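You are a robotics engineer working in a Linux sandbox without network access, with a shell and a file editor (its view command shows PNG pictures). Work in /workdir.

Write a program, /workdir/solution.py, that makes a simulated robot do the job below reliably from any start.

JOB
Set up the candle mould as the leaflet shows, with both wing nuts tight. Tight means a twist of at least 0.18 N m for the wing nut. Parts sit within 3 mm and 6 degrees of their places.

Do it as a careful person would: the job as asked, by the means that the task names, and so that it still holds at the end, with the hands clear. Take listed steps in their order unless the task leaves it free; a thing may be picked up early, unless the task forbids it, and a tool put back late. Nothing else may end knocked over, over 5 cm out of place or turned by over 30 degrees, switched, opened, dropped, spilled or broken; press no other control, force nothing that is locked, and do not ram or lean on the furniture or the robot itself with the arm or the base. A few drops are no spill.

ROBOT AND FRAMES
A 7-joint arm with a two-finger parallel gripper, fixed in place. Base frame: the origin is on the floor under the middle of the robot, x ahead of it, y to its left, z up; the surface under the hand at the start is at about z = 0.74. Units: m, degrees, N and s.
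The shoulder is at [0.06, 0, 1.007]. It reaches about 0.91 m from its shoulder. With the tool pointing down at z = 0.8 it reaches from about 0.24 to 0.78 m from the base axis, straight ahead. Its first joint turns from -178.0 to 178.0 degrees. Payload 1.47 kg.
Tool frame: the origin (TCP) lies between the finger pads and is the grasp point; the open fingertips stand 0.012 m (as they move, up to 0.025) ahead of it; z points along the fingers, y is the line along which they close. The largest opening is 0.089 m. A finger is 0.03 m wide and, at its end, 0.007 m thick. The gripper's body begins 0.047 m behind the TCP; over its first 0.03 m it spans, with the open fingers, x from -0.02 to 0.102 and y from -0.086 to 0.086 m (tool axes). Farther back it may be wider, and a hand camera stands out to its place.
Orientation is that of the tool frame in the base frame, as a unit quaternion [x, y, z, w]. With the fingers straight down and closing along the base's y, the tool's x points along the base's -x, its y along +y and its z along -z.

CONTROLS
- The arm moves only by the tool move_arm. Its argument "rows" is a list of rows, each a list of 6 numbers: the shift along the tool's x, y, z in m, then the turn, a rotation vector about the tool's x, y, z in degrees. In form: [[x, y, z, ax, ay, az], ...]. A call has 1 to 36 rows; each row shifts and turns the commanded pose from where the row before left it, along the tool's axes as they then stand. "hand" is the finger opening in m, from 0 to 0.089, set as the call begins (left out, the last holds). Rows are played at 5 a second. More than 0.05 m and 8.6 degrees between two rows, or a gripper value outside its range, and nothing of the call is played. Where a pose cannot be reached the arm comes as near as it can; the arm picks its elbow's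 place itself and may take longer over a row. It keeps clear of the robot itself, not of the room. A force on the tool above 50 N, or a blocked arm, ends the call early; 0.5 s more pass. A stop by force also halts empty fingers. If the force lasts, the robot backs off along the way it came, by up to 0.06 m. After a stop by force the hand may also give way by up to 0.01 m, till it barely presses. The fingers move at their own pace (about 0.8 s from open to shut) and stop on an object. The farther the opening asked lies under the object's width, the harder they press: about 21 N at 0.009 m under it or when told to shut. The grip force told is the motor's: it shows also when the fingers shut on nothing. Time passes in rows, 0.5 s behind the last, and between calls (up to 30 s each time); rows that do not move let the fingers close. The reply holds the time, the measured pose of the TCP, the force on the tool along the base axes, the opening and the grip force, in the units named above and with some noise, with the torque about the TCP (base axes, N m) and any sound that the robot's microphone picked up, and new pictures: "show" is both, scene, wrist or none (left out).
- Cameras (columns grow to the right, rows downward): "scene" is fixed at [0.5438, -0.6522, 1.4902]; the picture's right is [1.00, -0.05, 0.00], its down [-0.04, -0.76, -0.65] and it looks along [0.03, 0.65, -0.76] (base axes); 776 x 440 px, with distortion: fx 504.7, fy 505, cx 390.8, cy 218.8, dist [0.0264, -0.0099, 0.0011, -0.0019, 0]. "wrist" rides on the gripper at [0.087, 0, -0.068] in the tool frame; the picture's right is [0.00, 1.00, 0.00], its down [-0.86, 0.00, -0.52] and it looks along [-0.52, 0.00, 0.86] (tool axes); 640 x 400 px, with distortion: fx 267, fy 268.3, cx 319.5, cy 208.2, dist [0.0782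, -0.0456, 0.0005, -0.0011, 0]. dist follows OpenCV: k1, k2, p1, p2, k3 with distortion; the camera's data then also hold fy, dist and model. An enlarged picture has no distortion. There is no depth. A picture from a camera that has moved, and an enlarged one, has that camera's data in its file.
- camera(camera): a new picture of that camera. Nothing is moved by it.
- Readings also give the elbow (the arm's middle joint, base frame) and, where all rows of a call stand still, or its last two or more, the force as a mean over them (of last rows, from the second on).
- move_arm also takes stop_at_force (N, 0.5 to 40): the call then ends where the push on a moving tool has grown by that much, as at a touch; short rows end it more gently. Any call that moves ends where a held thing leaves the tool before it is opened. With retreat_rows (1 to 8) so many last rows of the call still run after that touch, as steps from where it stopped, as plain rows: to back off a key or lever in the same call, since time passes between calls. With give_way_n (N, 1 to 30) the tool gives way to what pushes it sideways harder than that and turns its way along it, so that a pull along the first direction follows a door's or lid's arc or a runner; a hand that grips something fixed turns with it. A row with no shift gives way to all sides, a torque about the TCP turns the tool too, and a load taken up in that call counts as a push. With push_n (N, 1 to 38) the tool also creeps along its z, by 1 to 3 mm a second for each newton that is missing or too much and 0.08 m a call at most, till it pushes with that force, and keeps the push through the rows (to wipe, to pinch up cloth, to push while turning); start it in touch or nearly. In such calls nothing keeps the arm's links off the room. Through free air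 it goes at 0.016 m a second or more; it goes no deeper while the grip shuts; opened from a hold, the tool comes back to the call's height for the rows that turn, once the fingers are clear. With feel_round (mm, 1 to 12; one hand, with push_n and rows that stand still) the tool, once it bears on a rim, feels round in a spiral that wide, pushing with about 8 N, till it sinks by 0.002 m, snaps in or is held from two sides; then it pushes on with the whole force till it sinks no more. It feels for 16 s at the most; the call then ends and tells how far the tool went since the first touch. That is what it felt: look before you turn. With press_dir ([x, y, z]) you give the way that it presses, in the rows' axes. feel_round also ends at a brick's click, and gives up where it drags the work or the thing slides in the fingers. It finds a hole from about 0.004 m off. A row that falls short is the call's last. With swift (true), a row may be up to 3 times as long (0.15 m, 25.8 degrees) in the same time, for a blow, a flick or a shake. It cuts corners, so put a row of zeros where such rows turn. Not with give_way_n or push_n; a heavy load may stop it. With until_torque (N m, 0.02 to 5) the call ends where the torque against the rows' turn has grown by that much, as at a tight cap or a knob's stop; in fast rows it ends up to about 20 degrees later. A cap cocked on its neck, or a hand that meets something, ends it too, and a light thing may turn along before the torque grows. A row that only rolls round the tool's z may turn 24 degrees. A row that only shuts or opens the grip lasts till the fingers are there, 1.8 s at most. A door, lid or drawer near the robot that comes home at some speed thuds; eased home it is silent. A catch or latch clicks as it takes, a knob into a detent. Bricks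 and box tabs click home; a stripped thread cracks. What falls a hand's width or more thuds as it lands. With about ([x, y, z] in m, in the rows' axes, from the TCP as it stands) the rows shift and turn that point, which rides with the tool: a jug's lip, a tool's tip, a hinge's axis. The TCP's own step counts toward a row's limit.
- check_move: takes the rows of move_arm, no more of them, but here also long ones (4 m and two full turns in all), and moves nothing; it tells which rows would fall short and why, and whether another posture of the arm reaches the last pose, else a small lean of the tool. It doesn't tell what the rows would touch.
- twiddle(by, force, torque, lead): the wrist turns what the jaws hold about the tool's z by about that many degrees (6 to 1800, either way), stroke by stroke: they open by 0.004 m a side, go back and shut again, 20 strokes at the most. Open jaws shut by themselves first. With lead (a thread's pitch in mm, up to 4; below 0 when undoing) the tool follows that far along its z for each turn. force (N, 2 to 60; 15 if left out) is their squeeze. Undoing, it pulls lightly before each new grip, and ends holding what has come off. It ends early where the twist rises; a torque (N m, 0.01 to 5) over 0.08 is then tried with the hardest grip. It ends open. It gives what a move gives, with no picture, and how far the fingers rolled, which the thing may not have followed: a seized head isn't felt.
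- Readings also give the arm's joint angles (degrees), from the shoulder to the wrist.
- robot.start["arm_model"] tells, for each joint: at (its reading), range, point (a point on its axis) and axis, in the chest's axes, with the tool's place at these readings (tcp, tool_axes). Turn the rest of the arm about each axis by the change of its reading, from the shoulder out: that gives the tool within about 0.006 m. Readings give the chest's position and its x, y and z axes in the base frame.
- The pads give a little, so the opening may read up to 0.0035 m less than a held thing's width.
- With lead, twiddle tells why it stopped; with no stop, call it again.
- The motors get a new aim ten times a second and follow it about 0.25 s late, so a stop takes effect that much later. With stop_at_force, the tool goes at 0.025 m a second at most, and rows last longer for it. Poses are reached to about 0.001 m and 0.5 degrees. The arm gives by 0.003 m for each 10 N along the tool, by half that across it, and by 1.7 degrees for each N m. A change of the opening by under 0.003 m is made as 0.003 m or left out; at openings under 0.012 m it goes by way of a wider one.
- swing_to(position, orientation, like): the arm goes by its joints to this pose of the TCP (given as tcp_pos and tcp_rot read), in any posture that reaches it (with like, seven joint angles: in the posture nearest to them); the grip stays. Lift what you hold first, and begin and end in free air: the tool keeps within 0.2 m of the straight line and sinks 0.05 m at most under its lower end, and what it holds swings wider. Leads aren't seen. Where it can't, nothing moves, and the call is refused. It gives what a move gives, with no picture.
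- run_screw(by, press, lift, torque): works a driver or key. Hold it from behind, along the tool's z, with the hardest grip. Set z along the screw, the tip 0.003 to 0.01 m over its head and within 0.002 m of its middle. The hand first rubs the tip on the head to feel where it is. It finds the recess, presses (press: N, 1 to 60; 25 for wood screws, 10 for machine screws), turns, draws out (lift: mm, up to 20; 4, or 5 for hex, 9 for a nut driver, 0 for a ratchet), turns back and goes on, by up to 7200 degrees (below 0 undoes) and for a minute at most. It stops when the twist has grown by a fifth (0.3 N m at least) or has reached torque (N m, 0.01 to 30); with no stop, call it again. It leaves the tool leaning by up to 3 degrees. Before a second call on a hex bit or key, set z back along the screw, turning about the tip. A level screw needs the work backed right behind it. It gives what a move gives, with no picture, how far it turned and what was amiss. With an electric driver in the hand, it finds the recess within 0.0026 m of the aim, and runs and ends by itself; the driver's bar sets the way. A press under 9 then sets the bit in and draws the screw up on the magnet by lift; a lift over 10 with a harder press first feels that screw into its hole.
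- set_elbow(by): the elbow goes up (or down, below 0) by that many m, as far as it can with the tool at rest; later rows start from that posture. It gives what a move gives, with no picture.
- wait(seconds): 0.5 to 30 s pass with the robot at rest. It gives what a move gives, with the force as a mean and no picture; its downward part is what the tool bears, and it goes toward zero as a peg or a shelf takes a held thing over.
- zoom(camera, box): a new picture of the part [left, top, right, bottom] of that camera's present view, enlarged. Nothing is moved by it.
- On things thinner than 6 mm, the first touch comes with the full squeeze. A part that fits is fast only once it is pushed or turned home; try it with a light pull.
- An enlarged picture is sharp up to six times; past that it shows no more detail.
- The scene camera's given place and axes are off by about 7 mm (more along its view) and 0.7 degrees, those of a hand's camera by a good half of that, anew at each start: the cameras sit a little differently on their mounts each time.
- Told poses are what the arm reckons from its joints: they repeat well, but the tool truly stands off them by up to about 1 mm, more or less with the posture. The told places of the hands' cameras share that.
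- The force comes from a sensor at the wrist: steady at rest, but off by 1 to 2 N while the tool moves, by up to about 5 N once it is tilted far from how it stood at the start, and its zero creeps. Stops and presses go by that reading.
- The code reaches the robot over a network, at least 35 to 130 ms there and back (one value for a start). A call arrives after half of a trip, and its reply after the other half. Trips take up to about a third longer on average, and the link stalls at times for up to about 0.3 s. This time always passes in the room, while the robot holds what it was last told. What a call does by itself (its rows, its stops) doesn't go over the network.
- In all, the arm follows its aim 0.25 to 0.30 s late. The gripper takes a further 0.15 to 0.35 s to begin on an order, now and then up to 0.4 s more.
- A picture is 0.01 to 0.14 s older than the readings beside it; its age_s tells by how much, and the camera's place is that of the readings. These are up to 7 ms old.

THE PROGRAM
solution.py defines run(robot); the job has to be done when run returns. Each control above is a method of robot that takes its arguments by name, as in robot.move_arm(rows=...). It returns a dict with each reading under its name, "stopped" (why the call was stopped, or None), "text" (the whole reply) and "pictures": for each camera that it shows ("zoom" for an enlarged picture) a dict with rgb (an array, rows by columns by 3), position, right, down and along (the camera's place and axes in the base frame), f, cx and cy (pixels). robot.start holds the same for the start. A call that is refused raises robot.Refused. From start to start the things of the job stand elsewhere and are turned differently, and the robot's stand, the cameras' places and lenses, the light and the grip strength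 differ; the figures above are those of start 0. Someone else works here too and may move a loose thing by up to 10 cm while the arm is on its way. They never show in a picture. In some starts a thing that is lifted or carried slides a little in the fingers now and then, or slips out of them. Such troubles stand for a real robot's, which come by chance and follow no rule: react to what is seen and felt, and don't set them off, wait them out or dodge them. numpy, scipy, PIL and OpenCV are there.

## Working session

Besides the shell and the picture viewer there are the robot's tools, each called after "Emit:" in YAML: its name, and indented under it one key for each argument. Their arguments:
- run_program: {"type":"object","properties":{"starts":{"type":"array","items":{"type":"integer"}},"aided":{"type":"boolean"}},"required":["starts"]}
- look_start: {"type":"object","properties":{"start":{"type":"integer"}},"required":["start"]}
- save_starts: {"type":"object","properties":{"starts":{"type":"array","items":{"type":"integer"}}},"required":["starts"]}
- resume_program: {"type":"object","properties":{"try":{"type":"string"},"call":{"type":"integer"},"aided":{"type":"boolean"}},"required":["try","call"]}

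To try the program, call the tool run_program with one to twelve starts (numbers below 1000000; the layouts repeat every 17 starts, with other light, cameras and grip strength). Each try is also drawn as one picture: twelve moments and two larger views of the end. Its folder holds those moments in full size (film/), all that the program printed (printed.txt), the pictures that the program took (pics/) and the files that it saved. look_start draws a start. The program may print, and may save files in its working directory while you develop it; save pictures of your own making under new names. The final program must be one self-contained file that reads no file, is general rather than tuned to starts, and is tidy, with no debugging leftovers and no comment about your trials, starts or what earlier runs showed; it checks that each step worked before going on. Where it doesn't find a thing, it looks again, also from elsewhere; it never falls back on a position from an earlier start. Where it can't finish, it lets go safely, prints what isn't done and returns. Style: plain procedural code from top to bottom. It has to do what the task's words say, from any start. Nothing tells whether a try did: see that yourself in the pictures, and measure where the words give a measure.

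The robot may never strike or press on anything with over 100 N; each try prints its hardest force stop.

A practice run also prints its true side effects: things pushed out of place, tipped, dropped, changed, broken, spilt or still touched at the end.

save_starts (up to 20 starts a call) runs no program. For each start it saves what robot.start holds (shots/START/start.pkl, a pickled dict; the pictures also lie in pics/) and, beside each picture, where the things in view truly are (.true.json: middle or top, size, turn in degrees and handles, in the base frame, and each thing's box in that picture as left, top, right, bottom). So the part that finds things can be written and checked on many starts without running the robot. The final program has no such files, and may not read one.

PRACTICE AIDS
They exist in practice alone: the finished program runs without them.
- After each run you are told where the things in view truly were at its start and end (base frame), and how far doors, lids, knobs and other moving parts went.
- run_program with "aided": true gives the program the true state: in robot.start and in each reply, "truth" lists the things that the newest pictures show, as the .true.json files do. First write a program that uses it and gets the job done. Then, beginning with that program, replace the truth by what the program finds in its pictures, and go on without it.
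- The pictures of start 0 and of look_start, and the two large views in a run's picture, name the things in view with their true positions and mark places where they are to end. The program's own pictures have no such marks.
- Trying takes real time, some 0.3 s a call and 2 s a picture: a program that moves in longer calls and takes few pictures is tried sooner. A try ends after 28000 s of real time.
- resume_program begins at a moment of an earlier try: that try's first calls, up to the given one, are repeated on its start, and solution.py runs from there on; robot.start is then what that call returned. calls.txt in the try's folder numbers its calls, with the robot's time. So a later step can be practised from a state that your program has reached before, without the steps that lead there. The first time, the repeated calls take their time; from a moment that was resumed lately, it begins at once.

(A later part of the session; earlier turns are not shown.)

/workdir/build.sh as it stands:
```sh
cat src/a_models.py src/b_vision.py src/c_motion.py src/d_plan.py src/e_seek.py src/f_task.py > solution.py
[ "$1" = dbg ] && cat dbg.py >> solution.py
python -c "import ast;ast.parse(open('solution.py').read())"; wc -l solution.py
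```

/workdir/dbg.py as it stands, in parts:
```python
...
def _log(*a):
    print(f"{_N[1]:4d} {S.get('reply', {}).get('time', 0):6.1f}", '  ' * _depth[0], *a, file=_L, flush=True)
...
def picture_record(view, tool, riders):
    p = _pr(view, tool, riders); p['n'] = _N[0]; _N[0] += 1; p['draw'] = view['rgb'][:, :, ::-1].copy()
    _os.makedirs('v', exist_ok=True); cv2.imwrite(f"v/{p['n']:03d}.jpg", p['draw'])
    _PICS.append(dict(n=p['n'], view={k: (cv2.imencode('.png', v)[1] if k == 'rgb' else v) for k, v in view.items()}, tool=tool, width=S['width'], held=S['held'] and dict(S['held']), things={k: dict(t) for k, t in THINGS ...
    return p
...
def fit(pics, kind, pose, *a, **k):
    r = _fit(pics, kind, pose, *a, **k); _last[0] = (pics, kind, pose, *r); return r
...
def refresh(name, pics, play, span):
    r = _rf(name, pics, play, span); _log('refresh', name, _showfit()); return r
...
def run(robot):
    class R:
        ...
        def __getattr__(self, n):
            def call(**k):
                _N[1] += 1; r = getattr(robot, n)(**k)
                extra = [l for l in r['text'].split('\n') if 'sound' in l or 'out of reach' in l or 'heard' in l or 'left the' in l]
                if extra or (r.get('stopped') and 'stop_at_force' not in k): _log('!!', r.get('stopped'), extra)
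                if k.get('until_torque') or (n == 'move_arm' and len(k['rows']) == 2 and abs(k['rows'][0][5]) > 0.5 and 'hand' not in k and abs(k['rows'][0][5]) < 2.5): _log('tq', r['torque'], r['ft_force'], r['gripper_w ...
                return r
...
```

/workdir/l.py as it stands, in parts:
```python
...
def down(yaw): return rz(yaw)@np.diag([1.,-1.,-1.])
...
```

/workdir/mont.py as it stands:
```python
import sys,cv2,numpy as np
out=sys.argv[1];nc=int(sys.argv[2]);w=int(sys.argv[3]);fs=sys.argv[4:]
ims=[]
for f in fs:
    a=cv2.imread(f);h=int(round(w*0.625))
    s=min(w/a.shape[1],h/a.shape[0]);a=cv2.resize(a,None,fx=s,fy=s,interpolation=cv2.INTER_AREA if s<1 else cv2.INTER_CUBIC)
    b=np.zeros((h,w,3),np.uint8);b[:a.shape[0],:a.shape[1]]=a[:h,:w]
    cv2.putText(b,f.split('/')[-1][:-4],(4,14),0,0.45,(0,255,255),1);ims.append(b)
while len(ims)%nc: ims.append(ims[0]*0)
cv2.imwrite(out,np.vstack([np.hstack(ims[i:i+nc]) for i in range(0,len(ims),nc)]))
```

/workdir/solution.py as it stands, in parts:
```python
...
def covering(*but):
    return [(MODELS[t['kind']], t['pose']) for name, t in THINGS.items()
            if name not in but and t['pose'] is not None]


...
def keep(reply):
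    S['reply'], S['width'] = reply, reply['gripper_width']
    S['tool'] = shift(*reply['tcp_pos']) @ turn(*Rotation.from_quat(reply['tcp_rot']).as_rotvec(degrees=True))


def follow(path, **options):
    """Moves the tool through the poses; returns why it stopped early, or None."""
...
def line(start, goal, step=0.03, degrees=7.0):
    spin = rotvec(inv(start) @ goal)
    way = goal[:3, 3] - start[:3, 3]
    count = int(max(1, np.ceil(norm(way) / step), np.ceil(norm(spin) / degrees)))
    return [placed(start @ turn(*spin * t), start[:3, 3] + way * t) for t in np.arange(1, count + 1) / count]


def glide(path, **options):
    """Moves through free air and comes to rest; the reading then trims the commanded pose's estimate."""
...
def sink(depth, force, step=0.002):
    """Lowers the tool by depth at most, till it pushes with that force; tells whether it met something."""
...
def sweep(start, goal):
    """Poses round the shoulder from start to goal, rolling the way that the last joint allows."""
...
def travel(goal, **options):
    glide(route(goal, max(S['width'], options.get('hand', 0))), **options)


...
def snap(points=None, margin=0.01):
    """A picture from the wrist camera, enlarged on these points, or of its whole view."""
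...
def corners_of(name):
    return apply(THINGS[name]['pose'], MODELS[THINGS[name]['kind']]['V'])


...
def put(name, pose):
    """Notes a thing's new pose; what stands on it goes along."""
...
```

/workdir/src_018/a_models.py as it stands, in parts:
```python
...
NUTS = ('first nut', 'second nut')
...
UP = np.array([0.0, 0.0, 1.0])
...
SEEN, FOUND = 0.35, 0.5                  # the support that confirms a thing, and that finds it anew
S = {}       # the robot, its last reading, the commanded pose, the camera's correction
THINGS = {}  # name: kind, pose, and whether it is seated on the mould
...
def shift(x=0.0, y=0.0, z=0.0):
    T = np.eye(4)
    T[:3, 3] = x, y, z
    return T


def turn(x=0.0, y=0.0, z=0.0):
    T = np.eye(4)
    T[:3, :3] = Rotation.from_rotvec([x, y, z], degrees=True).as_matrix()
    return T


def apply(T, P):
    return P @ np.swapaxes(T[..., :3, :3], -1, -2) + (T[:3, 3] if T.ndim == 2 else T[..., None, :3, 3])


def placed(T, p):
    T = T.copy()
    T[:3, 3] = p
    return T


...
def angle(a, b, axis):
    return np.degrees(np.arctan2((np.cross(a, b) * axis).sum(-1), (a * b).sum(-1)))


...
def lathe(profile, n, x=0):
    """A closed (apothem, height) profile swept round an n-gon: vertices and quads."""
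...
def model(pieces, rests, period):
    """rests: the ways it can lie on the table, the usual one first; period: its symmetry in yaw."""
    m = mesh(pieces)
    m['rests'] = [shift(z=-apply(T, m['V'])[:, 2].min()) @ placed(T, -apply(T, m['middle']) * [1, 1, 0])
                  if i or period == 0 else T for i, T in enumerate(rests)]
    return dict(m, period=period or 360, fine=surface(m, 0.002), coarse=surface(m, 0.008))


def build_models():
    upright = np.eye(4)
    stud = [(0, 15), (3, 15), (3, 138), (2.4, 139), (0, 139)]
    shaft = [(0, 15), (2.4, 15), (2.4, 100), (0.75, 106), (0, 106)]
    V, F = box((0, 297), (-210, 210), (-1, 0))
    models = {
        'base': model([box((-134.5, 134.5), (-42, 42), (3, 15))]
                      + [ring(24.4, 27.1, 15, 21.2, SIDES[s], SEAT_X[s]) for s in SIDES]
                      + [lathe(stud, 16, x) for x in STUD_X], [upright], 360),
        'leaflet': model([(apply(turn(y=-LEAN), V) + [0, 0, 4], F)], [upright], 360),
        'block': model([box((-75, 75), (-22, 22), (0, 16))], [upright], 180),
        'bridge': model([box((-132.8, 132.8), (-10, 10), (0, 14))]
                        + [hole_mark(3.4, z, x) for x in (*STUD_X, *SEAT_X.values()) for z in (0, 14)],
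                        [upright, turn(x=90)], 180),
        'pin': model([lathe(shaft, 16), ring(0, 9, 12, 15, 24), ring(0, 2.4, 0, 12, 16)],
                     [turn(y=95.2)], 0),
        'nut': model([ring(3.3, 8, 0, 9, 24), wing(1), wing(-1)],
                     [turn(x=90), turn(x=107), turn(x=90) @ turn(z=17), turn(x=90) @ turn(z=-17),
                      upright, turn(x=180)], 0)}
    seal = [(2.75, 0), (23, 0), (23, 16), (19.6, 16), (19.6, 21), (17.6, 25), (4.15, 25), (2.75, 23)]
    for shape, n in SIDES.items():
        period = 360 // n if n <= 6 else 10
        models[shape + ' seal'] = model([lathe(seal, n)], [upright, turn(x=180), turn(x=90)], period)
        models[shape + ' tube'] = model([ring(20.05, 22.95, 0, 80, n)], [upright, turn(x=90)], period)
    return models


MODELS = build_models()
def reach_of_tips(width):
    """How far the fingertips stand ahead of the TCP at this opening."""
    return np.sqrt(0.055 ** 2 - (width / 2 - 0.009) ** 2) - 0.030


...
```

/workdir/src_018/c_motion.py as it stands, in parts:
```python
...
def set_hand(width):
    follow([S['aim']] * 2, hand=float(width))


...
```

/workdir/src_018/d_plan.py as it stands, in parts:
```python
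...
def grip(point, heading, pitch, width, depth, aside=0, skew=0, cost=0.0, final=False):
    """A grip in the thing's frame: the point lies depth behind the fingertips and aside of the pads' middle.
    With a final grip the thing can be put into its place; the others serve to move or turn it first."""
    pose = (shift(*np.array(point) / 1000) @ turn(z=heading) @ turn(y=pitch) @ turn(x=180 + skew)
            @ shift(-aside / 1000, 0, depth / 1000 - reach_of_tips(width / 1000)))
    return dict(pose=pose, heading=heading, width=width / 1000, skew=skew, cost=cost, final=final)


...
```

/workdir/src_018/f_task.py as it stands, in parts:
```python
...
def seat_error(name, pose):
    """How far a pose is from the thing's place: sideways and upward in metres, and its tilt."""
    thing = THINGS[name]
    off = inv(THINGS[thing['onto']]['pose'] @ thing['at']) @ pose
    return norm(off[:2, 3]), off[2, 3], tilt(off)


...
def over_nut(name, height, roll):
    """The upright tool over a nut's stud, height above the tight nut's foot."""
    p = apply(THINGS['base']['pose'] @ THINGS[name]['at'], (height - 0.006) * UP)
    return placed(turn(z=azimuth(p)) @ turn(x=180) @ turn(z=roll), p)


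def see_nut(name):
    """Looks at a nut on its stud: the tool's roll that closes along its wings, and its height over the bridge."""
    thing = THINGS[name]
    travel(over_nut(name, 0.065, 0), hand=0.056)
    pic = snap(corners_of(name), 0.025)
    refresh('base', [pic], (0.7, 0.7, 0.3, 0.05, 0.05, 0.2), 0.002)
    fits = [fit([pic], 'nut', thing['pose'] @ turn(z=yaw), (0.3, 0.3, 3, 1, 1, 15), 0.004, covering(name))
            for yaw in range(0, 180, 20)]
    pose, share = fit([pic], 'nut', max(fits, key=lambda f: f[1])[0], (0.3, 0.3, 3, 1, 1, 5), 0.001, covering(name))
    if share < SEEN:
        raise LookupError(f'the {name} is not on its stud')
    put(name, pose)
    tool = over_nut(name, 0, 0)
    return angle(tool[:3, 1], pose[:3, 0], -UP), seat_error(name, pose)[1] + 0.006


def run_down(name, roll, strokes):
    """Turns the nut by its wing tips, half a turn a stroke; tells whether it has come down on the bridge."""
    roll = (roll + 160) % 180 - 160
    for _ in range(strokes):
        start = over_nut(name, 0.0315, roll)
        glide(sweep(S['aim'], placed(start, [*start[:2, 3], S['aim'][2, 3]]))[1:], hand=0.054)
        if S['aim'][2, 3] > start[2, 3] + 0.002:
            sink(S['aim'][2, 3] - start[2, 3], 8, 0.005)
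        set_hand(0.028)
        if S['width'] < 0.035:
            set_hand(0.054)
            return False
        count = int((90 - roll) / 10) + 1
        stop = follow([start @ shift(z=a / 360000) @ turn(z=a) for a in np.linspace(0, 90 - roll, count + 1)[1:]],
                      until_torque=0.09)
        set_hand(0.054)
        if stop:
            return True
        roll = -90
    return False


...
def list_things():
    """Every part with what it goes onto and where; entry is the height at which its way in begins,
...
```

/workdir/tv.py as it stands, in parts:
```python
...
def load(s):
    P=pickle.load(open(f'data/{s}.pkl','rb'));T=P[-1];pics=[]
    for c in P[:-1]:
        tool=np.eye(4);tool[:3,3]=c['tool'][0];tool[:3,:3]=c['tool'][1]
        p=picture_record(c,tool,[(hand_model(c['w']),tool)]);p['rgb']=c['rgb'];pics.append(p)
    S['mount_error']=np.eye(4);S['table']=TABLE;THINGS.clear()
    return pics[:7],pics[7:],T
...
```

View /workdir/m.png

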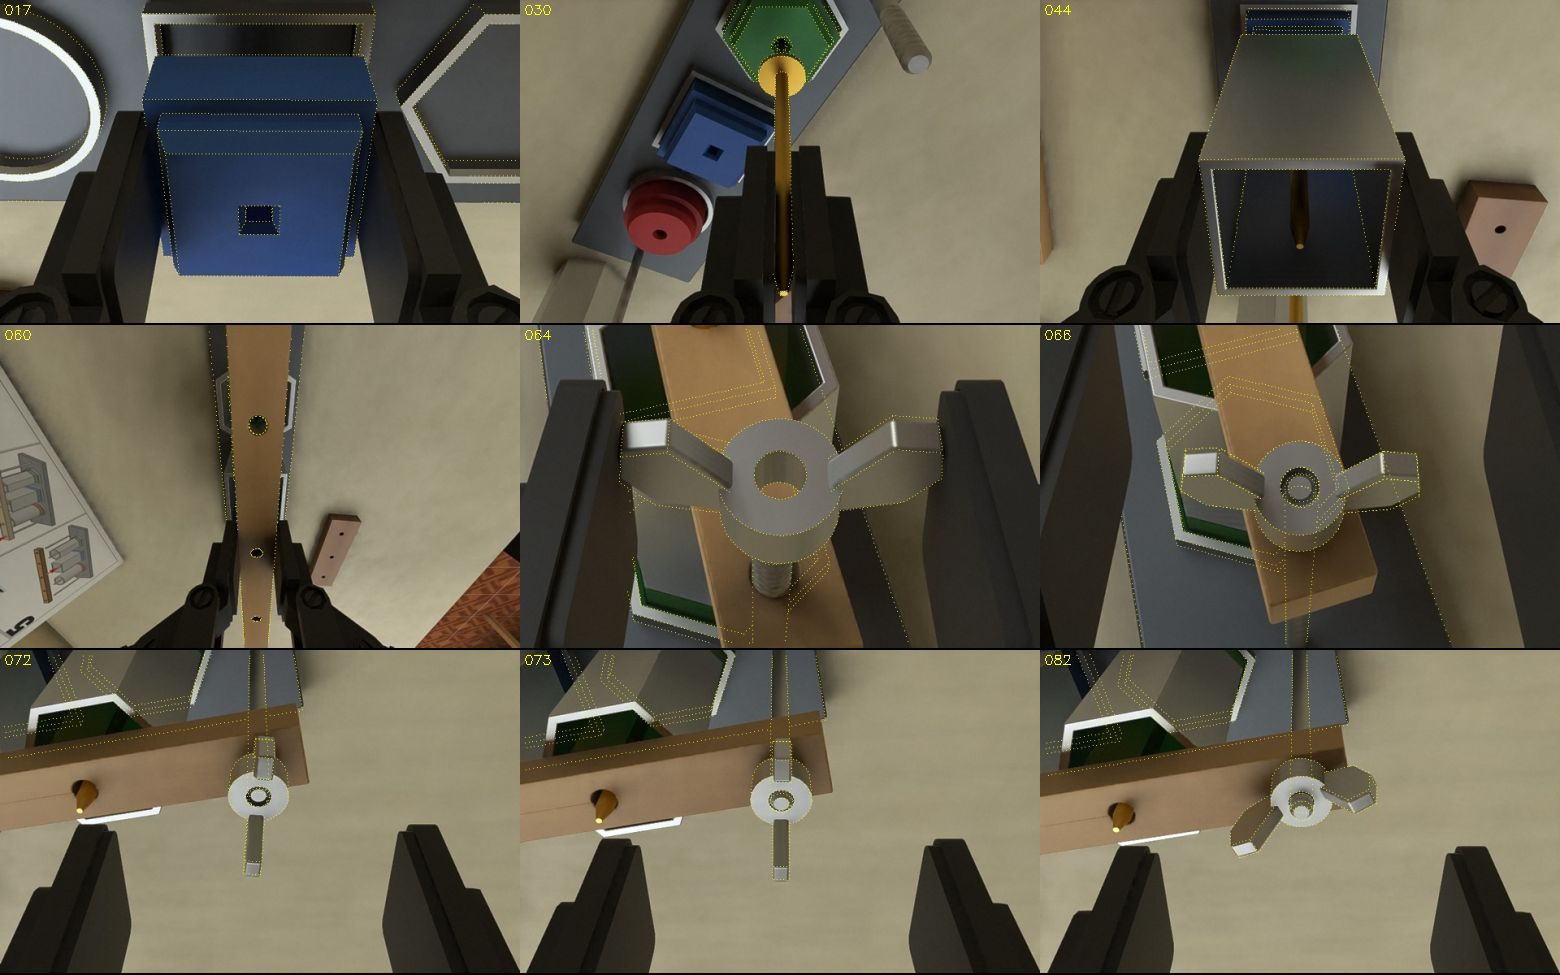

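```bash
cd /workdir && awk '$1>=399' runs/018_start0/log.txt | grep " tq \|tighten\|!!" | tr -d '[],' | awk '{ if ($3=="tq") {printf "%d:%s(%s,%s,%s,w%.1f) ", $NF,$6,$7,$8,$9,$10*1000} else if ($3=="!!") {printf "!! "} else {print ""; print $0} }' | sed 's/0\./\./g' | cut -c1-2300
```

```text
 399  884.8  > tighten first nut 177.0625
-90:.01(.2,-.3,.0,w8.4) -88:.03(-.7,-.6,.1,w8.4) -86:.02(-.9,-.9,.1,w8.4) -84:.07(-3.2,-1.9,.9,w9.3) -84:.08(-3.6,-2.2,.9,w9.3) -83:.08(-3.5,-2.0,.9,w9.3) -82:.09(-3.5,-2.2,1.0,w9.3) -81:.1(-3.1,-2.2,.7,w9.6) -80:.12(-3.3,-2.1,.8,w9.9) -79:.12(-3.2,-1.8,.7,w9.9) -78:.12(-3.5,-1.9,.8,w1.5) -77:.13(-3.7,-1.7,1.4,w1.5) -76:.13(-3.0,-1.8,.7,w1.9) -75:.15(-3.3,-1.7,1.0,w1.9) -74:.15(-3.5,-2.0,.8,w1.9) -73:.16(-3.1,-1.9,.7,w11.2) -72:.17(-3.0,-2.2,.7,w11.2) -71:.17(-3.3,-2.1,.7,w11.2) -70:.17(-3.0,-2.3,.6,w11.2) -70:.16(-3.3,-2.4,.8,w11.2) -68:.17(-4.0,-2.2,1.3,w11.2) -68:.18(-3.1,-2.2,.9,w11.5) -67:.19(-2.9,-2.2,.9,w11.5) -66:.19(-3.0,-2.0,.6,w11.5) -65:.18(-3.1,-1.7,.7,w11.5) -64:.2(-3.1,-1.5,.7,w11.5) -63:.2(-3.0,-.5,.7,w11.5) -62:.21(-2.7,-.7,.0,w12.1) -61:.19(-3.2,-.8,.5,w12.1) -60:.23(-3.0,-1.1,1.2,w12.4) -60:.26(-2.9,-1.0,.4,w12.4) -58:.24(-2.6,-2.1,.2,w12.4) -58:.25(-2.6,-1.2,.5,w12.4) -56:.25(-2.8,-1.3,.5,w12.7) -55:.26(-2.3,-1.3,.3,w12.7) !! -54:.03(-1.1,-.2,.5,w8.4) !! -52:.03(-.8,-.2,.0,w8.4) -51:.07(.2,.1,-1.2,w9.6) -50:.11(.1,-.3,.1,w9.9) -49:.13(1.0,-.2,-.1,w1.5) -48:.15(.5,-.3,.0,w11.2) -47:.17(.5,-.3,-.1,w11.2) -46:.21(.4,-.5,.1,w12.1) -45:.23(.4,-.5,.3,w12.1) -44:.26(.0,-.5,1.5,w12.7) -44:.63(.2,-.8,1.1,w12.1) !! 
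 450  945.6  < tighten = .6200 

 452  948.9  > tighten second nut 71.1607
-22:.0(.3,-.2,-.1,w8.1) -20:.0(.6,-.2,-.1,w8.1) -18:.01(.4,-.7,-.1,w8.1) -16:.03(.7,-1.0,-.2,w8.7) -15:.07(.9,-2.7,-.2,w9.3) -13:.07(.3,-3.1,.0,w9.6) -13:.07(.6,-3.0,-.2,w9.6) -12:.09(1.0,-3.2,-.8,w9.6) -11:.09(.6,-3.2,.4,w9.6) -10:.09(.6,-3.2,-.1,w9.6) -9:.08(.7,-2.9,-.4,w9.6) -8:.08(.6,-2.9,-.1,w9.6) -7:.08(.4,-1.4,-.1,w9.6) -6:.07(.7,-2.9,-.4,w9.6) -5:.07(.3,-1.3,.2,w9.6) -4:.08(.6,-3.0,-.3,w9.6) -3:.08(.4,-2.6,.0,w9.6) -2:.07(.3,-1.6,.0,w9.6) -1:.07(.3,-1.0,.0,w9.6) 0:.08(.2,-.6,.1,w9.6) 0:.08(.3,-.4,.1,w9.6) 0:.08(.4,-.4,-.3,w9.6) 1:.07(.3,-.3,.0,w9.6) 2:.07(.3,-.2,-.1,w9.9) 3:.09(.3,-.2,-.2,w9.9) 3:.1(.5,-.4,-.4,w9.9) 4:.1(.3,-.5,-.3,w9.9) 5:.1(.3,-.5,-.1,w9.9) 6:.1(.5,-.5,.0,w9.9) 7:.11(.2,-.4,.0,w1.5) 8:.1(.5,-.3,-.2,w1.5) 9:.09(.5,-.2,-.1,w1.5) 10:.1(.5,-.2,-.1,w1.5) 11:.1(.6,-.2,-.3,w1.5) 12:.11(.5,-.1,-.2,w1.5) 13:.1(.5,-.1,-.2,w1.5) 14:.11(.3,-.3,.0,w1.5) 15:.1(.6,-.4,-.1,w1.5) 16:.11(.5,-.3,-.1,w1.5) 17:.11(.6,-.4,-.2,w1.5) 18:.11(.3,-.3,-.1,w1.5) 18:.11(.5,-.4,-.1,w1.5) 19:.11(.3,-.5,.0,w1.5) 20:.11(.4,-.4,-.1,w1.5) 21:.1(.4,-.3,-.1,w1.5) 22:.11(.4,-.3,-.1,w1.5) 23:.11(.4,-.2,-.1,w1.5) 24:.1(.4,-.2,-.1,w1.5) 25:.11(.3,-.3,-.1,w1.5) 26:.1(.3,-.2,.2,w1.5) 27:.1(.4,-.3,.0,w1.5) 28:.11(.2,-.2,.1,w1.5) 29:.11(.4,-.2,-.3,w1.5) 30:.12(.5,-.2,-.1,w1.5) 31:.12(.3,-.2,-.2,w1.5) 32:.11(.3,-.2,-.1,w1.5) 33:.11(.3,-.2,.0,w1.5) 34:.12(.3,-.3,.1,w1.5) 35:.12(.3,-.5,-.2,w1.5) 35:.12(.3,-.5,-.2,w1.5) 36:.12(.2,-.5,.0,w1.5) 37:.13(.1,-.5,.1,w1.9) 38:.12(.3,-.3,.0,w1.5) 39:.11(.3,-.2,-.2,w1.5) 40:.12(.1,-.1,-.3,w1.5) 41:.12(.2,.0,.0,w1.5) 42:.13(.5,.0,-.3,w1.5) 43:.12(.3,.0,-.2,w1.5) 44:.12(.4,.0,-.1,w1.5) 45:.11(.4,-.2,-.2,w1.5) 46:.12(.1,-.2,.0,w1.5) 47:.12(.3,-.2,-.1,w1.5) 48:.11(.2,-.4,-.1,w1.5) 49:.11(.3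,-.3,.0,w1.5) 49:.11(.4,-.3,.0,w1.5) 51:.11(.2,-.3,-.2,w1.5) 52:.12(.4,-.3,-.2,w1.5) 52:.11(.4,-.2,-.1,w1.5) 53:.11(.3,-.3,-.2,w1.5) 54:.12(.3,-.4,-.2,w1.5) 55:.1(.3,-.4,-.3,w1.5) 56:.11(.3,-.3,-.4,w1.5) 57:.11(.2,-.2,-.2,w1.5) 58:.12(.1,1.9,-.1,w1.5) 59:.12(.6,.7,-.2,w1.5) 60:.11(.5,.1,-.1,w1.5) 61:.12(.4,-.1,-.1,w1.5) 62:.11(.4,-.2,-.2,w1.5) 63:.12(.4,-.2,.0,w1.5) 63:.11(.4,-.3,-.1,w1.5) !! 
 547 1052.6  < tighten = .1000 

 549 1056.5  > tighten first nut 34.6599
-54:.0(.4,-.2,-.1,w8.1) -51:.01(.4,-.1,-.2,w8.1) -50:.02(.3,-.2,-.3,w8.1) -48:.03(-.5,-.1,-.2,w8.7) -47:.08(.0,-.3,-.4,w9.6) -46:.11(-2.1,-.4,.4,w1.5) -45:.15(-.2,-.2,-.3,w1.9) -44:.16(.1,-.3,-.2,w11.2) -43:.23(.5,-.1,-.2,w12.1) -42:.26(.4,-.2,-.1,w12.4) -42:.63(.8,-.6,-.2,w12.4) !! 
 565 1078.9  < tighten = .6200 

 567 1082.2  > tighten second nut -26.2703
54:-.01(.3,-.3,-.1,w9.6) 56:.0(.4,-.2,-.1,w9.6) 58:.0(.3,-.1,.0,w9.6) 60:.0(.5,-.3,.0,w9.6) 62:.01(.5,-.3,.0,w9.6) 63:.04(.8,.2,.1,w1.5) 65:.07(3.1,-.2,.0,w11.2) 66:.08(.9,-.1,-.1,w11.5) 67:.1(1.1,-.1,.4,w11.5) 68:.09(3.4,-.6,-.1,w12.1) 69:.11(.8,-.2,.1,w12.1) 70:.11(1.1,-.3,-.1,w12.1) 71:.11(3.1,-.7,-.1,w12.1) 72:.12(1.1,-.4,-.1,w12.1) 73:.12(3.2,-.7,-.1,w12.1) 74:.12(.9,-.3,-.1,w12.4) 75:.13(3.5,-.6,-.1,w12.4) 76:.12(2.8,-.5,.0,w12.4) 76:.11(1.2,-.1,.0,w12.4) 77:.12(3.2,-.5,-.1,w12.4) 78:.12(1.0,-.1,.1,w12.4) 79:.12(3.3,-.8,.0,w12.4) 80:.13(3.5,-.9,-.1,w12.4) 81:.13(3.3,-1.0,-.2,w12.4) 82:.13(2.9,.3,-.2,w12.4) 83:.14(3.6,-.6,-.2,w12.4) 84:.15(3.6,.4,-.1,w12.4) 85:.14(3.8,-.6,.0,w12.4) 86:.14(3.8,-.4,-.1,w12.4) 87:.15(3.6,.7,.1,w12.4) 87:.14(3.8,-.1,-.1,w12.4) 89:.15(3.9,-.2,.0,w12.4) 90:.14(3.9,-.4,.0,w12.4) 90:.13(3.9,-.5,.0,w12.4) 92:.14(3.7,-.4,.0,w12.4) 92:.13(3.9,-.5,.0,w12.4) 93:.13(3.5,-.5,.0,w12.4) 94:.13(3.8,-.6,.0,w12.4) 95:.13(4.1,-.7,.1,w12.4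) 96:.14(4.4,-.5,.0,w12.4) 97:.14(4.3,-.5,-.1,w12.4) 98:.14(3.9,-.3,.1,w12.4) 99:.13(4.2,-.4,.0,w12.4) 100:.14(4.0,-.6,.0,w12.4) 101:.13(4.2,-.6,.1,w12.4) 102:.13(4.1,-.5,-.1,w12.4) 103:.13(4.0,-.8,-.1,w12.4) 103:.13(4.2,-.6,-.2,w12.4) 104:.12(3.8,-.5,.0,w12.4) 106:.15(3.7,-.2,.0,w12.4) 106:.14(3.8,-.1,.0,w12.4) 107:.13(3.7,-.1,.0,w12.4) 108:.14(3.9,-.1,.0,w12.4) 109:.15(4.1,-.2,.0,w12.4) 110:.14(3.9,-.3,-.1,w12.4) 111:.13(3.8,-.4,-.1,w12.4) 112:.12(1.5,-.2,.1,w12.4) 113:.12(3.3,-.9,.1,w12.1) 114:.1(.9,-.3,.1,w12.1) 115:.12(3.3,-.6,.0,w12.1) 116:.11(1.0,-.3,.0,w12.1) 117:.12(3.2,-.5,.1,w12.1) 118:.11(.9,-.1,.2,w12.1) 118:.1(.5,-.2,.1,w12.1) 119:.12(3.2,-.7,.1,w12.1) 120:.12(.9,-.4,.3,w12.1) 121:.09(.5,-.3,.1,w12.1) 122:.1(.5,-.4,.3,w12.1) 123:.09(.5,-.3,.2,w11.5) 124:.09(.8,-.5,.2,w11.5) 125:.08(.6,-.3,.2,w11.5) 126:.08(.5,-.2,.1,w11.5) 127:.09(2.7,-.6,.1,w11.5) 128:.09(.6,-.3,.4,w11.5) 129:.07(.4,-.2,.3,w11.5) 130:.08(.6,-.4,.1,w11.5) 131:.09(3.2,-.9,.1,w11.5) 132:.09(.6,-.6,.4,w11.5) 132:.09(.4,-.5,.7,w11.5) 133:.08(.5,-.4,.4,w11.5) 134:.08(.4,-.3,.2,w11.5) 136:.09(.7,-.3,.3,w11.5) 136:.09(.6,-.2,.2,w11.5) 137:.1(3.1,-.6,.1,w11.5) 138:.1(.7,-.2,.2,w11.5) 139:.09(.5,.0,.4,w11.5) 140:.11(.5,-.2,.1,w12.1) 140:.11(.3,-.1,.3,w12.1) 141:.12(.6,-.2,.2,w12.1) 142:.12(.5,-.3,.3,w12.4) !! 
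 662 1186.7  < tighten = .1100 
```

```bash
cd /workdir && ls -l --time-style=full-iso runs/018_start0/solution.py runs/018_start0/v/00{1,2}.jpg runs/018_start0/film.png | cut -c30-; sed -n '272,276p;660,664p' runs/018_start0/calls.txt | cut -c1-200
cat > res.py <<'E'
import sys,pickle,base64,zlib,subprocess
run,n,exp=sys.argv[1:4]
P=pickle.load(open(f'runs/{run}/pics.pkl','rb'));p=P[int(n)];v=P[0]['view']
st=dict(things=p['things'],mount=p['mount'],table=p['table'],held=p['held'],view={k:x for k,x in v.items() if k!='rgb'},tool=P[0]['tool'])
subprocess.run('sh build.sh',shell=True)
s=open('solution.py').read()+f'''
import pickle,base64,zlib
_st=pickle.loads(zlib.decompress(base64.b64decode({base64.b64encode(zlib.compress(pickle.dumps(st)))!r})))
def run(robot):
    list_things()
    for k,t in _st['things'].items(): THINGS[k].update({{a:b for a,b in t.items() if a in ('pose','last','on','done')}})
    S.update(robot=robot,held=_st['held'],table=_st['table'],mount_error=_st['mount']);keep(robot.start);S['aim']=S['tool']
    S['lens']=picture_record(dict(_st['view'],rgb=np.zeros((400,640,3),np.uint8)),_st['tool'],[])
    experiment()
'''+open(exp).read()+open('dbg.py').read()
open('solution.py','w').write(s)
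E
python - <<'E'
p='/workdir/src/a_models.py';s=open(p).read()
s=s.replace("""        'leaflet': model(""","""        'stud': model([lathe([(0, 125), (3, 125), *stud[2:]], 24)], [upright], 10),
        'leaflet': model(""")
open(p,'w').write(s)
p='/workdir/src/f_task.py';s=open(p).read()
a=s.index("def see_nut");b=s.index("def run_down")
s=s[:a]+'''def see_nut(name):
    """Looks at a nut on its stud: the tool's roll that closes along its wings, and how far it has yet to go down."""
    thing = THINGS[name]
    travel(over_nut(name, 0.065, 0), hand=0.056)
    pics = [snap(corners_of(name), 0.025)]
    refresh('base', pics, (0.7, 0.7, 0.3, 0.05, 0.05, 0.2), 0.002)
    stud = THINGS['base']['pose'] @ shift(x=thing['at'][0, 3])
    start = placed(thing['pose'], [*stud[:2, 3], thing['pose'][2, 3]])
    fits = [fit(pics, 'nut', start @ turn(z=yaw), (0.2, 0.2, 3, 0.3, 0.3, 15), 0.004, covering(name))
            for yaw in range(0, 180, 20)]
    pose = max(fits, key=lambda f: f[1])[0]
    pics = [snap(apply(pose, MODELS['nut']['V']), 0.003)]
    stud = fit(pics, 'stud', stud, (1, 1, 0.01, 0.01, 0.01, 0.01), 0.001, [(MODELS['nut'], pose)])[0]
    pose = placed(turn(z=angle(stud[:3, 0], pose[:3, 0], UP)) @ stud, [*stud[:2, 3], pose[2, 3]])
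    pose, share = fit(pics, 'nut', pose, (0.01, 0.01, 2, 0.1, 0.1, 5), 0.002, covering(name))
    if share < SEEN:
        raise LookupError(f'the {name} is not on its stud')
    put(name, pose)
    return angle(over_nut(name, 0, 0)[:3, 1], pose[:3, 0], -UP), seat_error(name, pose)[1] + 0.006


'''+s[b:]
open(p,'w').write(s)
E
cat > e1.py <<'E'
def slot(name,roll,most,goal):
    roll=(roll+90+110)%180-110
    start=over_nut(name,0.0112+reach_of_tips(0.009),roll)
    glide(sweep(S['aim'],shift(z=0.02)@start)[1:],hand=0.009)
    sink(0.02,4,0.002)
    for k in range(most//2):
        follow([S['aim']@turn(z=2 if S['reply']['torque'][2]<0.17 else 0.6)]*2)
        if S['reply']['torque'][2]>goal: break
    follow(line(S['aim'],S['aim']@turn(z=-7)));follow(line(S['aim'],shift(z=0.025)@S['aim']))
def experiment():
    see_nut(NUTS[0])
    for k in range(3): slot(NUTS[1],see_nut(NUTS[1])[0],80,0.24)
    see_nut(NUTS[1])
    slot(NUTS[0],see_nut(NUTS[0])[0],80,0.24);see_nut(NUTS[0])
E
sed -i "s/abs(k\['rows'\]\[0\]\[5\]) > 0.5 and/abs(k['rows'][0][5]) > 0.3 and abs(k['rows'][0][2]) < 1e-4 and/" dbg.py
python res.py 018_start0 82 e1.py
```

```text
060 1970-01-01 00:00:00.000000000 +0000 runs/018_start0/film.png
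568 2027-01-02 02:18:42.582271344 +0000 runs/018_start0/solution.py
837 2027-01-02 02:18:47.353193869 +0000 runs/018_start0/v/001.jpg
848 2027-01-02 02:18:49.501359321 +0000 runs/018_start0/v/002.jpg
272 491.6 s move_arm
273 491.7 s zoom
274 496.8 s move_arm
275 496.9 s zoom
276 500.7 s move_arm
660 1183.5 s move_arm
661 1184.6 s move_arm
662 1186.7 s move_arm
663 1192.5 s move_arm
1309 solution.py
```

Emit:
resume_program:
  try: "018_start0"
  call: 662

```text
start 0: the program ran to its end; ended at 1376 s after 166 calls; force stops 0; side effects: none; picture: runs/019_start0/film.png
truly, at the start (base frame, m): round seal middle [0.644, -0.338, 0.752], turned -49.0 degrees; round mould tube middle [0.863, 0.264, 0.78], turned -135.0 degrees; wick pin middle [0.536, 0.219, 0.797], turned 85.0 degrees; square seal middle [0.481, -0.086, 0.752], turned -27.0 degrees; square mould tube middle [0.599, 0.434, 0.78], turned 152.0 degrees; wick pin middle [0.531, 0.17, 0.797], turned 85.0 degrees; six-sided seal middle [0.705, -0.207, 0.752], turned 88.0 degrees; six-sided mould tube middle [0.673, 0.188, 0.78], turned 22.0 degrees; wick pin middle [0.527, 0.12, 0.797], turned 85.0 degrees; wick bridge middle [0.812, 0.023, 0.747], turned -100.0 degrees; wing nut middle [0.551, -0.304, 0.748], turned 125.0 degrees; wing nut middle [0.514, -0.195, 0.748], turned 124.0 degrees; mould base middle [0.655, 0.0, 0.81], turned -90.0 degrees; pin block middle [0.531, 0.17, 0.748], turned -95.0 degrees
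truly, at the end (base frame, m): round seal middle [0.656, 0.069, 0.767], turned 44.0 degrees; round mould tube middle [0.656, 0.069, 0.811], turned -142.0 degrees; wick pin middle [0.655, -0.068, 0.821], turned -31.0 degrees; square seal middle [0.655, 0.0, 0.767], turned 0.0 degrees; square mould tube middle [0.656, 0.0, 0.811], turned 0.0 degrees; wick pin middle [0.655, 0.0, 0.821], turned 30.0 degrees; six-sided seal middle [0.655, -0.068, 0.767], turned 90.0 degrees; six-sided mould tube middle [0.655, -0.068, 0.811], turned -150.0 degrees; wick pin middle [0.656, 0.069, 0.821], turned 145.0 degrees; wick bridge middle [0.655, 0.001, 0.858], turned 89.0 degrees; wing nut middle [0.655, -0.119, 0.875], turned -65.0 degrees; wing nut middle [0.655, 0.119, 0.875], turned -113.0 degrees; mould base middle [0.655, 0.0, 0.81], turned -90.0 degrees; pin block middle [0.531, 0.17, 0.748], turned -95.0 degrees; leaflet middle [0.998, -0.007, 0.873], turned -85.0 degrees
calls 166 pics 15 cpu 5 time 1375.3 []
```

```bash
cd /workdir && cat > tq.sh <<'E'
grep " tq \|< see_nut\|tighten\|!!\|run_down" $1 | tr -d '[],' | awk '{ if ($3=="tq") {printf "%d:%s/%.1f ", $NF,$6,$10*1000} else if ($3=="!!") {printf "!! "} else {print ""; print $1,$3,$4,$5,$6,$7,$8,$9,$10} }' | sed 's/:0\./:./g' | grep -v '^$' | cut -c1-1200
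E
sh tq.sh runs/019_start0/log.txt; python mont.py m.png 3 520 runs/019_start0/v/{002,004,008,010,012,014}.jpg; ls -l --time-style=full-iso runs/018_start0/pics.pkl runs/019_start0/pics.pkl | cut -c30-
```

```text
3 < see_nut = 34.0107 0.0004 pic2 share 0.83
6 < see_nut = 55.2544 0.0007 pic4 share 0.77
-38:.0/9.6 -36:.0/9.6 -34:.0/9.6 -32:.0/9.6 -30:.01/9.6 -28:.04/10.5 -27:.07/11.2 -26:.09/11.5 -24:.14/12.4 -22:.16/12.7 -20:.16/12.7 -18:.17/12.7 -18:.16/12.7 -16:.16/12.7 -14:.16/12.7 -12:.16/12.7 -10:.17/12.7 -9:.17/12.7 -9:.16/12.7 -7:.17/13.3 -6:.17/12.7 -6:.18/12.7 -5:.17/12.7 -5:.16/12.7 -3:.16/12.7 -1:.19/13.3 0:.17/13.3 0:.18/12.7 0:.18/12.7 0:.17/12.7 1:.17/12.7 2:.17/12.7 2:.17/12.7 3:.18/12.7 3:.18/12.7 4:.18/12.7 4:.16/12.7 6:.17/13.3 7:.17/13.3 8:.18/12.7 !! 
53 < see_nut = -89.6614 0.0006 pic6 share 0.83
-5:-0.01/8.7 -3:-0.01/8.7 -1:.0/8.7 0:-0.01/8.7 2:.0/9.3 3:.06/10.5 5:.1/11.2 7:.15/12.1 9:.16/12.4 11:.16/12.4 13:.2/12.7 13:.2/12.7 14:.19/12.7 15:.17/12.4 15:.18/12.4 16:.18/12.4 16:.18/12.4 17:.19/12.7 17:.18/12.4 18:.18/12.4 18:.18/12.4 19:.19/12.7 19:.19/12.4 20:.18/12.4 21:.18/12.7 21:.17/12.4 22:.18/12.4 22:.17/12.4 23:.18/12.4 24:.18/12.4 24:.19/12.4 25:.19/12.4 25:.18/12.4 26:.19/12.4 26:.18/12.4 27:.19/12.4 27:.18/12.4 28:.19/12.7 28:.22/12.4 29:.18/12.7 !! 
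100 < see_nut = 111.3890 0.0007 pic8 share 0.77
14:.0/9.6 16:-0.01/9.6 18:.0/9.6 20:.01/9.6 22:.0/9.6 24:-0.01/9.6 26:.04/10.5 27:.09/11.5 29:.13/12.4 31:.18/13.3 32:.18/13.3 32:.18/13.3 33:.19/13.3 33:.18/13.3 34:.18/13.3 34:.18/13.3 35:.19/13.3 35:.19/13.3 36:.18/13.3 37:.2/13.3 37:.2/13.3 38:.19/13.3 38:.19/13.3 39:.0/5.6 41:.19/5.9 41:.2/5.9 42:.22/6.5 43:.21/6.5 43:.22/6.5 44:.22/6.5 44:.22/6.5 45:.18/5.9 45:.22/5.9 46:.22/5.9 46:.22/5.9 47:.22/5.9 48:.21/5.9 48:.2/5.9 49:.22/5.9 49:.22/5.9 !! 
147 < see_nut = -35.5129 0.0005 pic10 share 0.82
150 < see_nut = 34.5307 0.0003 pic12 share 0.86
-54:-0.01/8.1 -52:-0.01/8.1 -50:.0/8.1 -48:.02/8.4 -47:.06/9.6 -45:.12/10.5 -43:.2/11.5 -43:.23/12.1 -42:.25/12.1 !! 
166 < see_nut = 34.6753 0.0002 pic14 share 0.83
5167 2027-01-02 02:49:17.428494848 +0000 runs/018_start0/pics.pkl
5040 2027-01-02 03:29:09.024991148 +0000 runs/019_start0/pics.pkl
```

View /workdir/m.png

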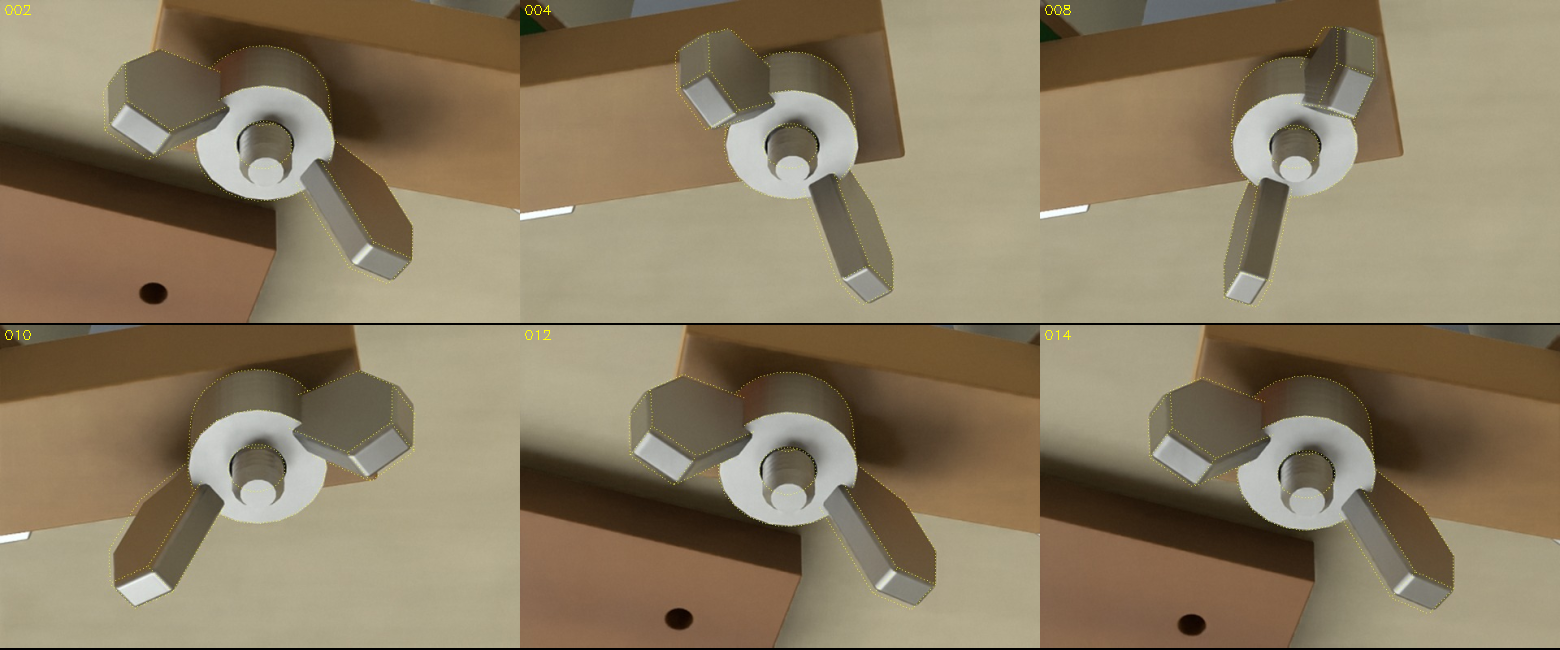

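```bash
cd /workdir
cat > e1.py <<'E'
def truth():
    for t in S['robot'].camera(camera='scene').get('truth',[]):
        if 'nut' in t['name'] or 'bridge' in t['name']: _log('tq [0,0,0] truth');_log('< see_nut',t['name'][-3:],t['foot_top_z'],t['tilt'],t['yaw'])
def slot(name,roll,most,goal):
    roll=(roll+90+150)%180-150
    start=over_nut(name,0.0112+reach_of_tips(0.009),roll)
    glide(sweep(S['aim'],shift(z=0.02)@start)[1:],hand=0.009)
    sink(0.02,4,0.002)
    for k in range(most//5):
        follow([S['aim']@turn(z=5 if S['reply']['torque'][2]<0.2 else 2)]*2)
        if S['reply']['torque'][2]>goal: break
    follow(line(S['aim'],S['aim']@turn(z=-5)));set_hand(0.03);follow(line(S['aim'],shift(z=0.025)@S['aim']))
def experiment():
    truth()
    for k in range(3): slot(NUTS[1],see_nut(NUTS[1])[0],130,0.4)
    see_nut(NUTS[1]);truth()
E
sed -i "s/abs(k\['rows'\]\[0\]\[5\]) < 2.5/abs(k['rows'][0][5]) < 5.5/" dbg.py
python res.py 018_start0 82 e1.py
```

```text
1309 solution.py
```

Emit:
resume_program:
  try: "018_start0"
  call: 662
  aided: true

```text
start 0: the program ran to its end; ended at 1306 s after 97 calls; force stops 0; side effects: none; picture: runs/020_start0/film.png
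truly, at the start (base frame, m): round seal middle [0.644, -0.338, 0.752], turned -49.0 degrees; round mould tube middle [0.863, 0.264, 0.78], turned -135.0 degrees; wick pin middle [0.536, 0.219, 0.797], turned 85.0 degrees; square seal middle [0.481, -0.086, 0.752], turned -27.0 degrees; square mould tube middle [0.599, 0.434, 0.78], turned 152.0 degrees; wick pin middle [0.531, 0.17, 0.797], turned 85.0 degrees; six-sided seal middle [0.705, -0.207, 0.752], turned 88.0 degrees; six-sided mould tube middle [0.673, 0.188, 0.78], turned 22.0 degrees; wick pin middle [0.527, 0.12, 0.797], turned 85.0 degrees; wick bridge middle [0.812, 0.023, 0.747], turned -100.0 degrees; wing nut middle [0.551, -0.304, 0.748], turned 125.0 degrees; wing nut middle [0.514, -0.195, 0.748], turned 124.0 degrees; mould base middle [0.655, 0.0, 0.81], turned -90.0 degrees; pin block middle [0.531, 0.17, 0.748], turned -95.0 degrees
truly, at the end (base frame, m): round seal middle [0.656, 0.069, 0.767], turned 44.0 degrees; round mould tube middle [0.656, 0.069, 0.811], turned -142.0 degrees; wick pin middle [0.655, -0.068, 0.821], turned -31.0 degrees; square seal middle [0.655, 0.0, 0.767], turned 0.0 degrees; square mould tube middle [0.656, 0.0, 0.811], turned 0.0 degrees; wick pin middle [0.655, 0.0, 0.821], turned 30.0 degrees; six-sided seal middle [0.655, -0.068, 0.767], turned 90.0 degrees; six-sided mould tube middle [0.656, -0.068, 0.811], turned -150.0 degrees; wick pin middle [0.656, 0.069, 0.821], turned 145.0 degrees; wick bridge middle [0.655, 0.001, 0.858], turned 89.0 degrees; wing nut middle [0.655, -0.119, 0.875], turned -179.0 degrees; wing nut middle [0.655, 0.119, 0.875], turned -113.0 degrees; mould base middle [0.655, 0.0, 0.81], turned -90.0 degrees; pin block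 middle [0.531, 0.17, 0.748], turned -95.0 degrees; leaflet middle [0.998, -0.007, 0.873], turned -85.0 degrees
calls 97 pics 9 cpu 2 time 1304.8 []
```

```bash
cd /workdir; sh tq.sh runs/020_start0/log.txt
```

```text
0:/0.0 
1 < see_nut dge 0.851 0.865 0 89.0 
0:/0.0 
1 < see_nut nut 0.865 0.885 0 24.0 
0:/0.0 
1 < see_nut nut 0.865 0.885 0 -113.0 
4 < see_nut = 55.2107 0.0006 pic2 share 0.77
-35:.0/9.6 -30:.01/9.6 -26:.11/11.5 -21:.16/12.7 -17:.16/12.7 -12:.19/12.7 -7:.17/12.7 -2:.17/13.3 1:.17/13.3 6:.19/13.3 11:.18/13.3 16:.19/13.3 20:.19/13.3 25:.19/13.3 30:.2/13.3 !! 32:.0/11.2 37:.0/8.7 41:.12/10.9 46:.2/12.4 48:.22/12.4 49:.2/12.4 51:.23/12.7 53:.21/12.7 55:.23/12.7 57:.24/12.7 59:.23/12.7 
38 < see_nut = -36.2348 0.0005 pic4 share 0.85
-121:.0/9.6 -116:.0/9.6 -112:.11/11.5 -107:.03/5.6 -103:.25/6.8 -101:.25/6.8 -99:.26/6.8 -97:.26/6.8 -95:.26/6.8 -93:.27/7.1 -91:.27/7.1 -89:.27/7.1 -87:.27/7.1 -86:.26/7.1 -84:.28/7.1 -82:.28/7.1 -80:.28/7.1 -78:.28/7.1 -76:.29/7.7 -74:.29/7.7 -72:.3/7.7 -70:.3/7.7 -68:.31/7.7 -67:.31/7.7 -65:.3/7.7 -63:.31/8.1 
72 < see_nut = -157.3943 0.0006 pic6 share 0.83
-65:.0/9.3 -61:.01/9.3 -56:.12/11.5 -51:-0.01/11.5 !! -48:-0.02/11.5 -43:.05/10.5 -39:.18/12.7 -34:.12/5.6 -29:.22/8.1 -27:.27/8.7 -25:.01/17.7 !! -21:.0/9.6 -16:.11/12.1 -12:.36/7.7 -10:.36/8.7 -8:.42/9.6 
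96 < see_nut = 77.5919 0.0002 pic8 share 0.85
0:/0.0 
97 < see_nut dge 0.851 0.865 0 89.0 
0:/0.0 
97 < see_nut nut 0.865 0.885 0 -179.0 
0:/0.0 
97 < see_nut nut 0.865 0.885 0 -113.0 
```

```bash
cd /workdir
cat > e1.py <<'E'
def flats(name,roll):
    roll=(roll+90+150)%180-150
    start=over_nut(name,0.0112+reach_of_tips(0.009),roll)
    glide(sweep(S['aim'],shift(z=0.02)@start)[1:],hand=0.016)
    sink(0.02,4,0.004);set_hand(0.0)
def away():
    set_hand(0.02);follow(line(S['aim'],shift(z=0.025)@S['aim']))
def experiment():
    for k in range(2):
        flats(NUTS[1],see_nut(NUTS[1])[0])
        for j in range(2):
            if follow(line(S['aim'],S['aim']@turn(z=90),degrees=3),until_torque=0.42-S['reply']['torque'][2]): break
        follow([S['aim']@turn(z=0.5)]*2)
        away()
    flats(NUTS[0],see_nut(NUTS[0])[0])
    for k in range(16): follow([S['aim']@turn(z=0.5 if k<8 else 2)]*2)
    away();see_nut(NUTS[0])
E
python res.py 018_start0 82 e1.py
```

```text
1309 solution.py
```

Emit:
resume_program:
  try: "018_start0"
  call: 662

```text
start 0: the program ran to its end; ended at 1269 s after 48 calls; force stops 0; side effects: none; picture: runs/021_start0/film.png
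truly, at the start (base frame, m): round seal middle [0.644, -0.338, 0.752], turned -49.0 degrees; round mould tube middle [0.863, 0.264, 0.78], turned -135.0 degrees; wick pin middle [0.536, 0.219, 0.797], turned 85.0 degrees; square seal middle [0.481, -0.086, 0.752], turned -27.0 degrees; square mould tube middle [0.599, 0.434, 0.78], turned 152.0 degrees; wick pin middle [0.531, 0.17, 0.797], turned 85.0 degrees; six-sided seal middle [0.705, -0.207, 0.752], turned 88.0 degrees; six-sided mould tube middle [0.673, 0.188, 0.78], turned 22.0 degrees; wick pin middle [0.527, 0.12, 0.797], turned 85.0 degrees; wick bridge middle [0.812, 0.023, 0.747], turned -100.0 degrees; wing nut middle [0.551, -0.304, 0.748], turned 125.0 degrees; wing nut middle [0.514, -0.195, 0.748], turned 124.0 degrees; mould base middle [0.655, 0.0, 0.81], turned -90.0 degrees; pin block middle [0.531, 0.17, 0.748], turned -95.0 degrees
truly, at the end (base frame, m): round seal middle [0.656, 0.069, 0.767], turned 44.0 degrees; round mould tube middle [0.656, 0.069, 0.811], turned -142.0 degrees; wick pin middle [0.655, -0.068, 0.821], turned -31.0 degrees; square seal middle [0.655, 0.0, 0.767], turned 0.0 degrees; square mould tube middle [0.656, 0.0, 0.811], turned 0.0 degrees; wick pin middle [0.655, 0.0, 0.821], turned 30.0 degrees; six-sided seal middle [0.655, -0.068, 0.767], turned 90.0 degrees; six-sided mould tube middle [0.655, -0.068, 0.811], turned -150.0 degrees; wick pin middle [0.656, 0.069, 0.821], turned 145.0 degrees; wick bridge middle [0.655, 0.001, 0.858], turned 89.0 degrees; wing nut middle [0.654, -0.119, 0.875], turned -150.0 degrees; wing nut middle [0.655, 0.119, 0.875], turned -122.0 degrees; mould base middle [0.655, 0.0, 0.81], turned -90.0 degrees; pin block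 middle [0.531, 0.17, 0.748], turned -95.0 degrees; leaflet middle [0.998, -0.007, 0.873], turned -85.0 degrees
calls 48 pics 9 cpu 2 time 1268.6 []
```

```bash
cd /workdir; sh tq.sh runs/021_start0/log.txt; grep '!!' runs/021_start0/log.txt | cut -c1-200
```

```text
3 < see_nut = 55.1288 0.0006 pic2 share 0.77
44:.28/5.9 !! 108:.04/5.6 109:.17/5.6 
14 < see_nut = 30.8948 0.0004 pic4 share 0.78
!! -43:-0.05/5.6 -43:.02/5.6 
24 < see_nut = 33.9622 0.0005 pic6 share 0.81
-56:.06/4.0 -56:.22/4.0 -56:.34/4.3 -56:.36/4.3 -55:.38/4.3 -55:.4/4.3 -55:.45/4.3 -54:.49/4.3 -52:.54/5.3 -50:.55/5.9 -49:.59/6.5 -46:.57/6.5 -45:.62/6.8 -43:.62/7.7 -41:.61/8.4 -39:.65/9.3 
48 < see_nut = 43.3439 0.0004 pic8 share 0.77
   8 1207.2  !! stopped in row 24: the torque grew by the amount asked; the commanded pose is now the measured one []
  18 1230.6  !! stopped in row 9: the torque grew by the amount asked; the commanded pose is now the measured one []
```

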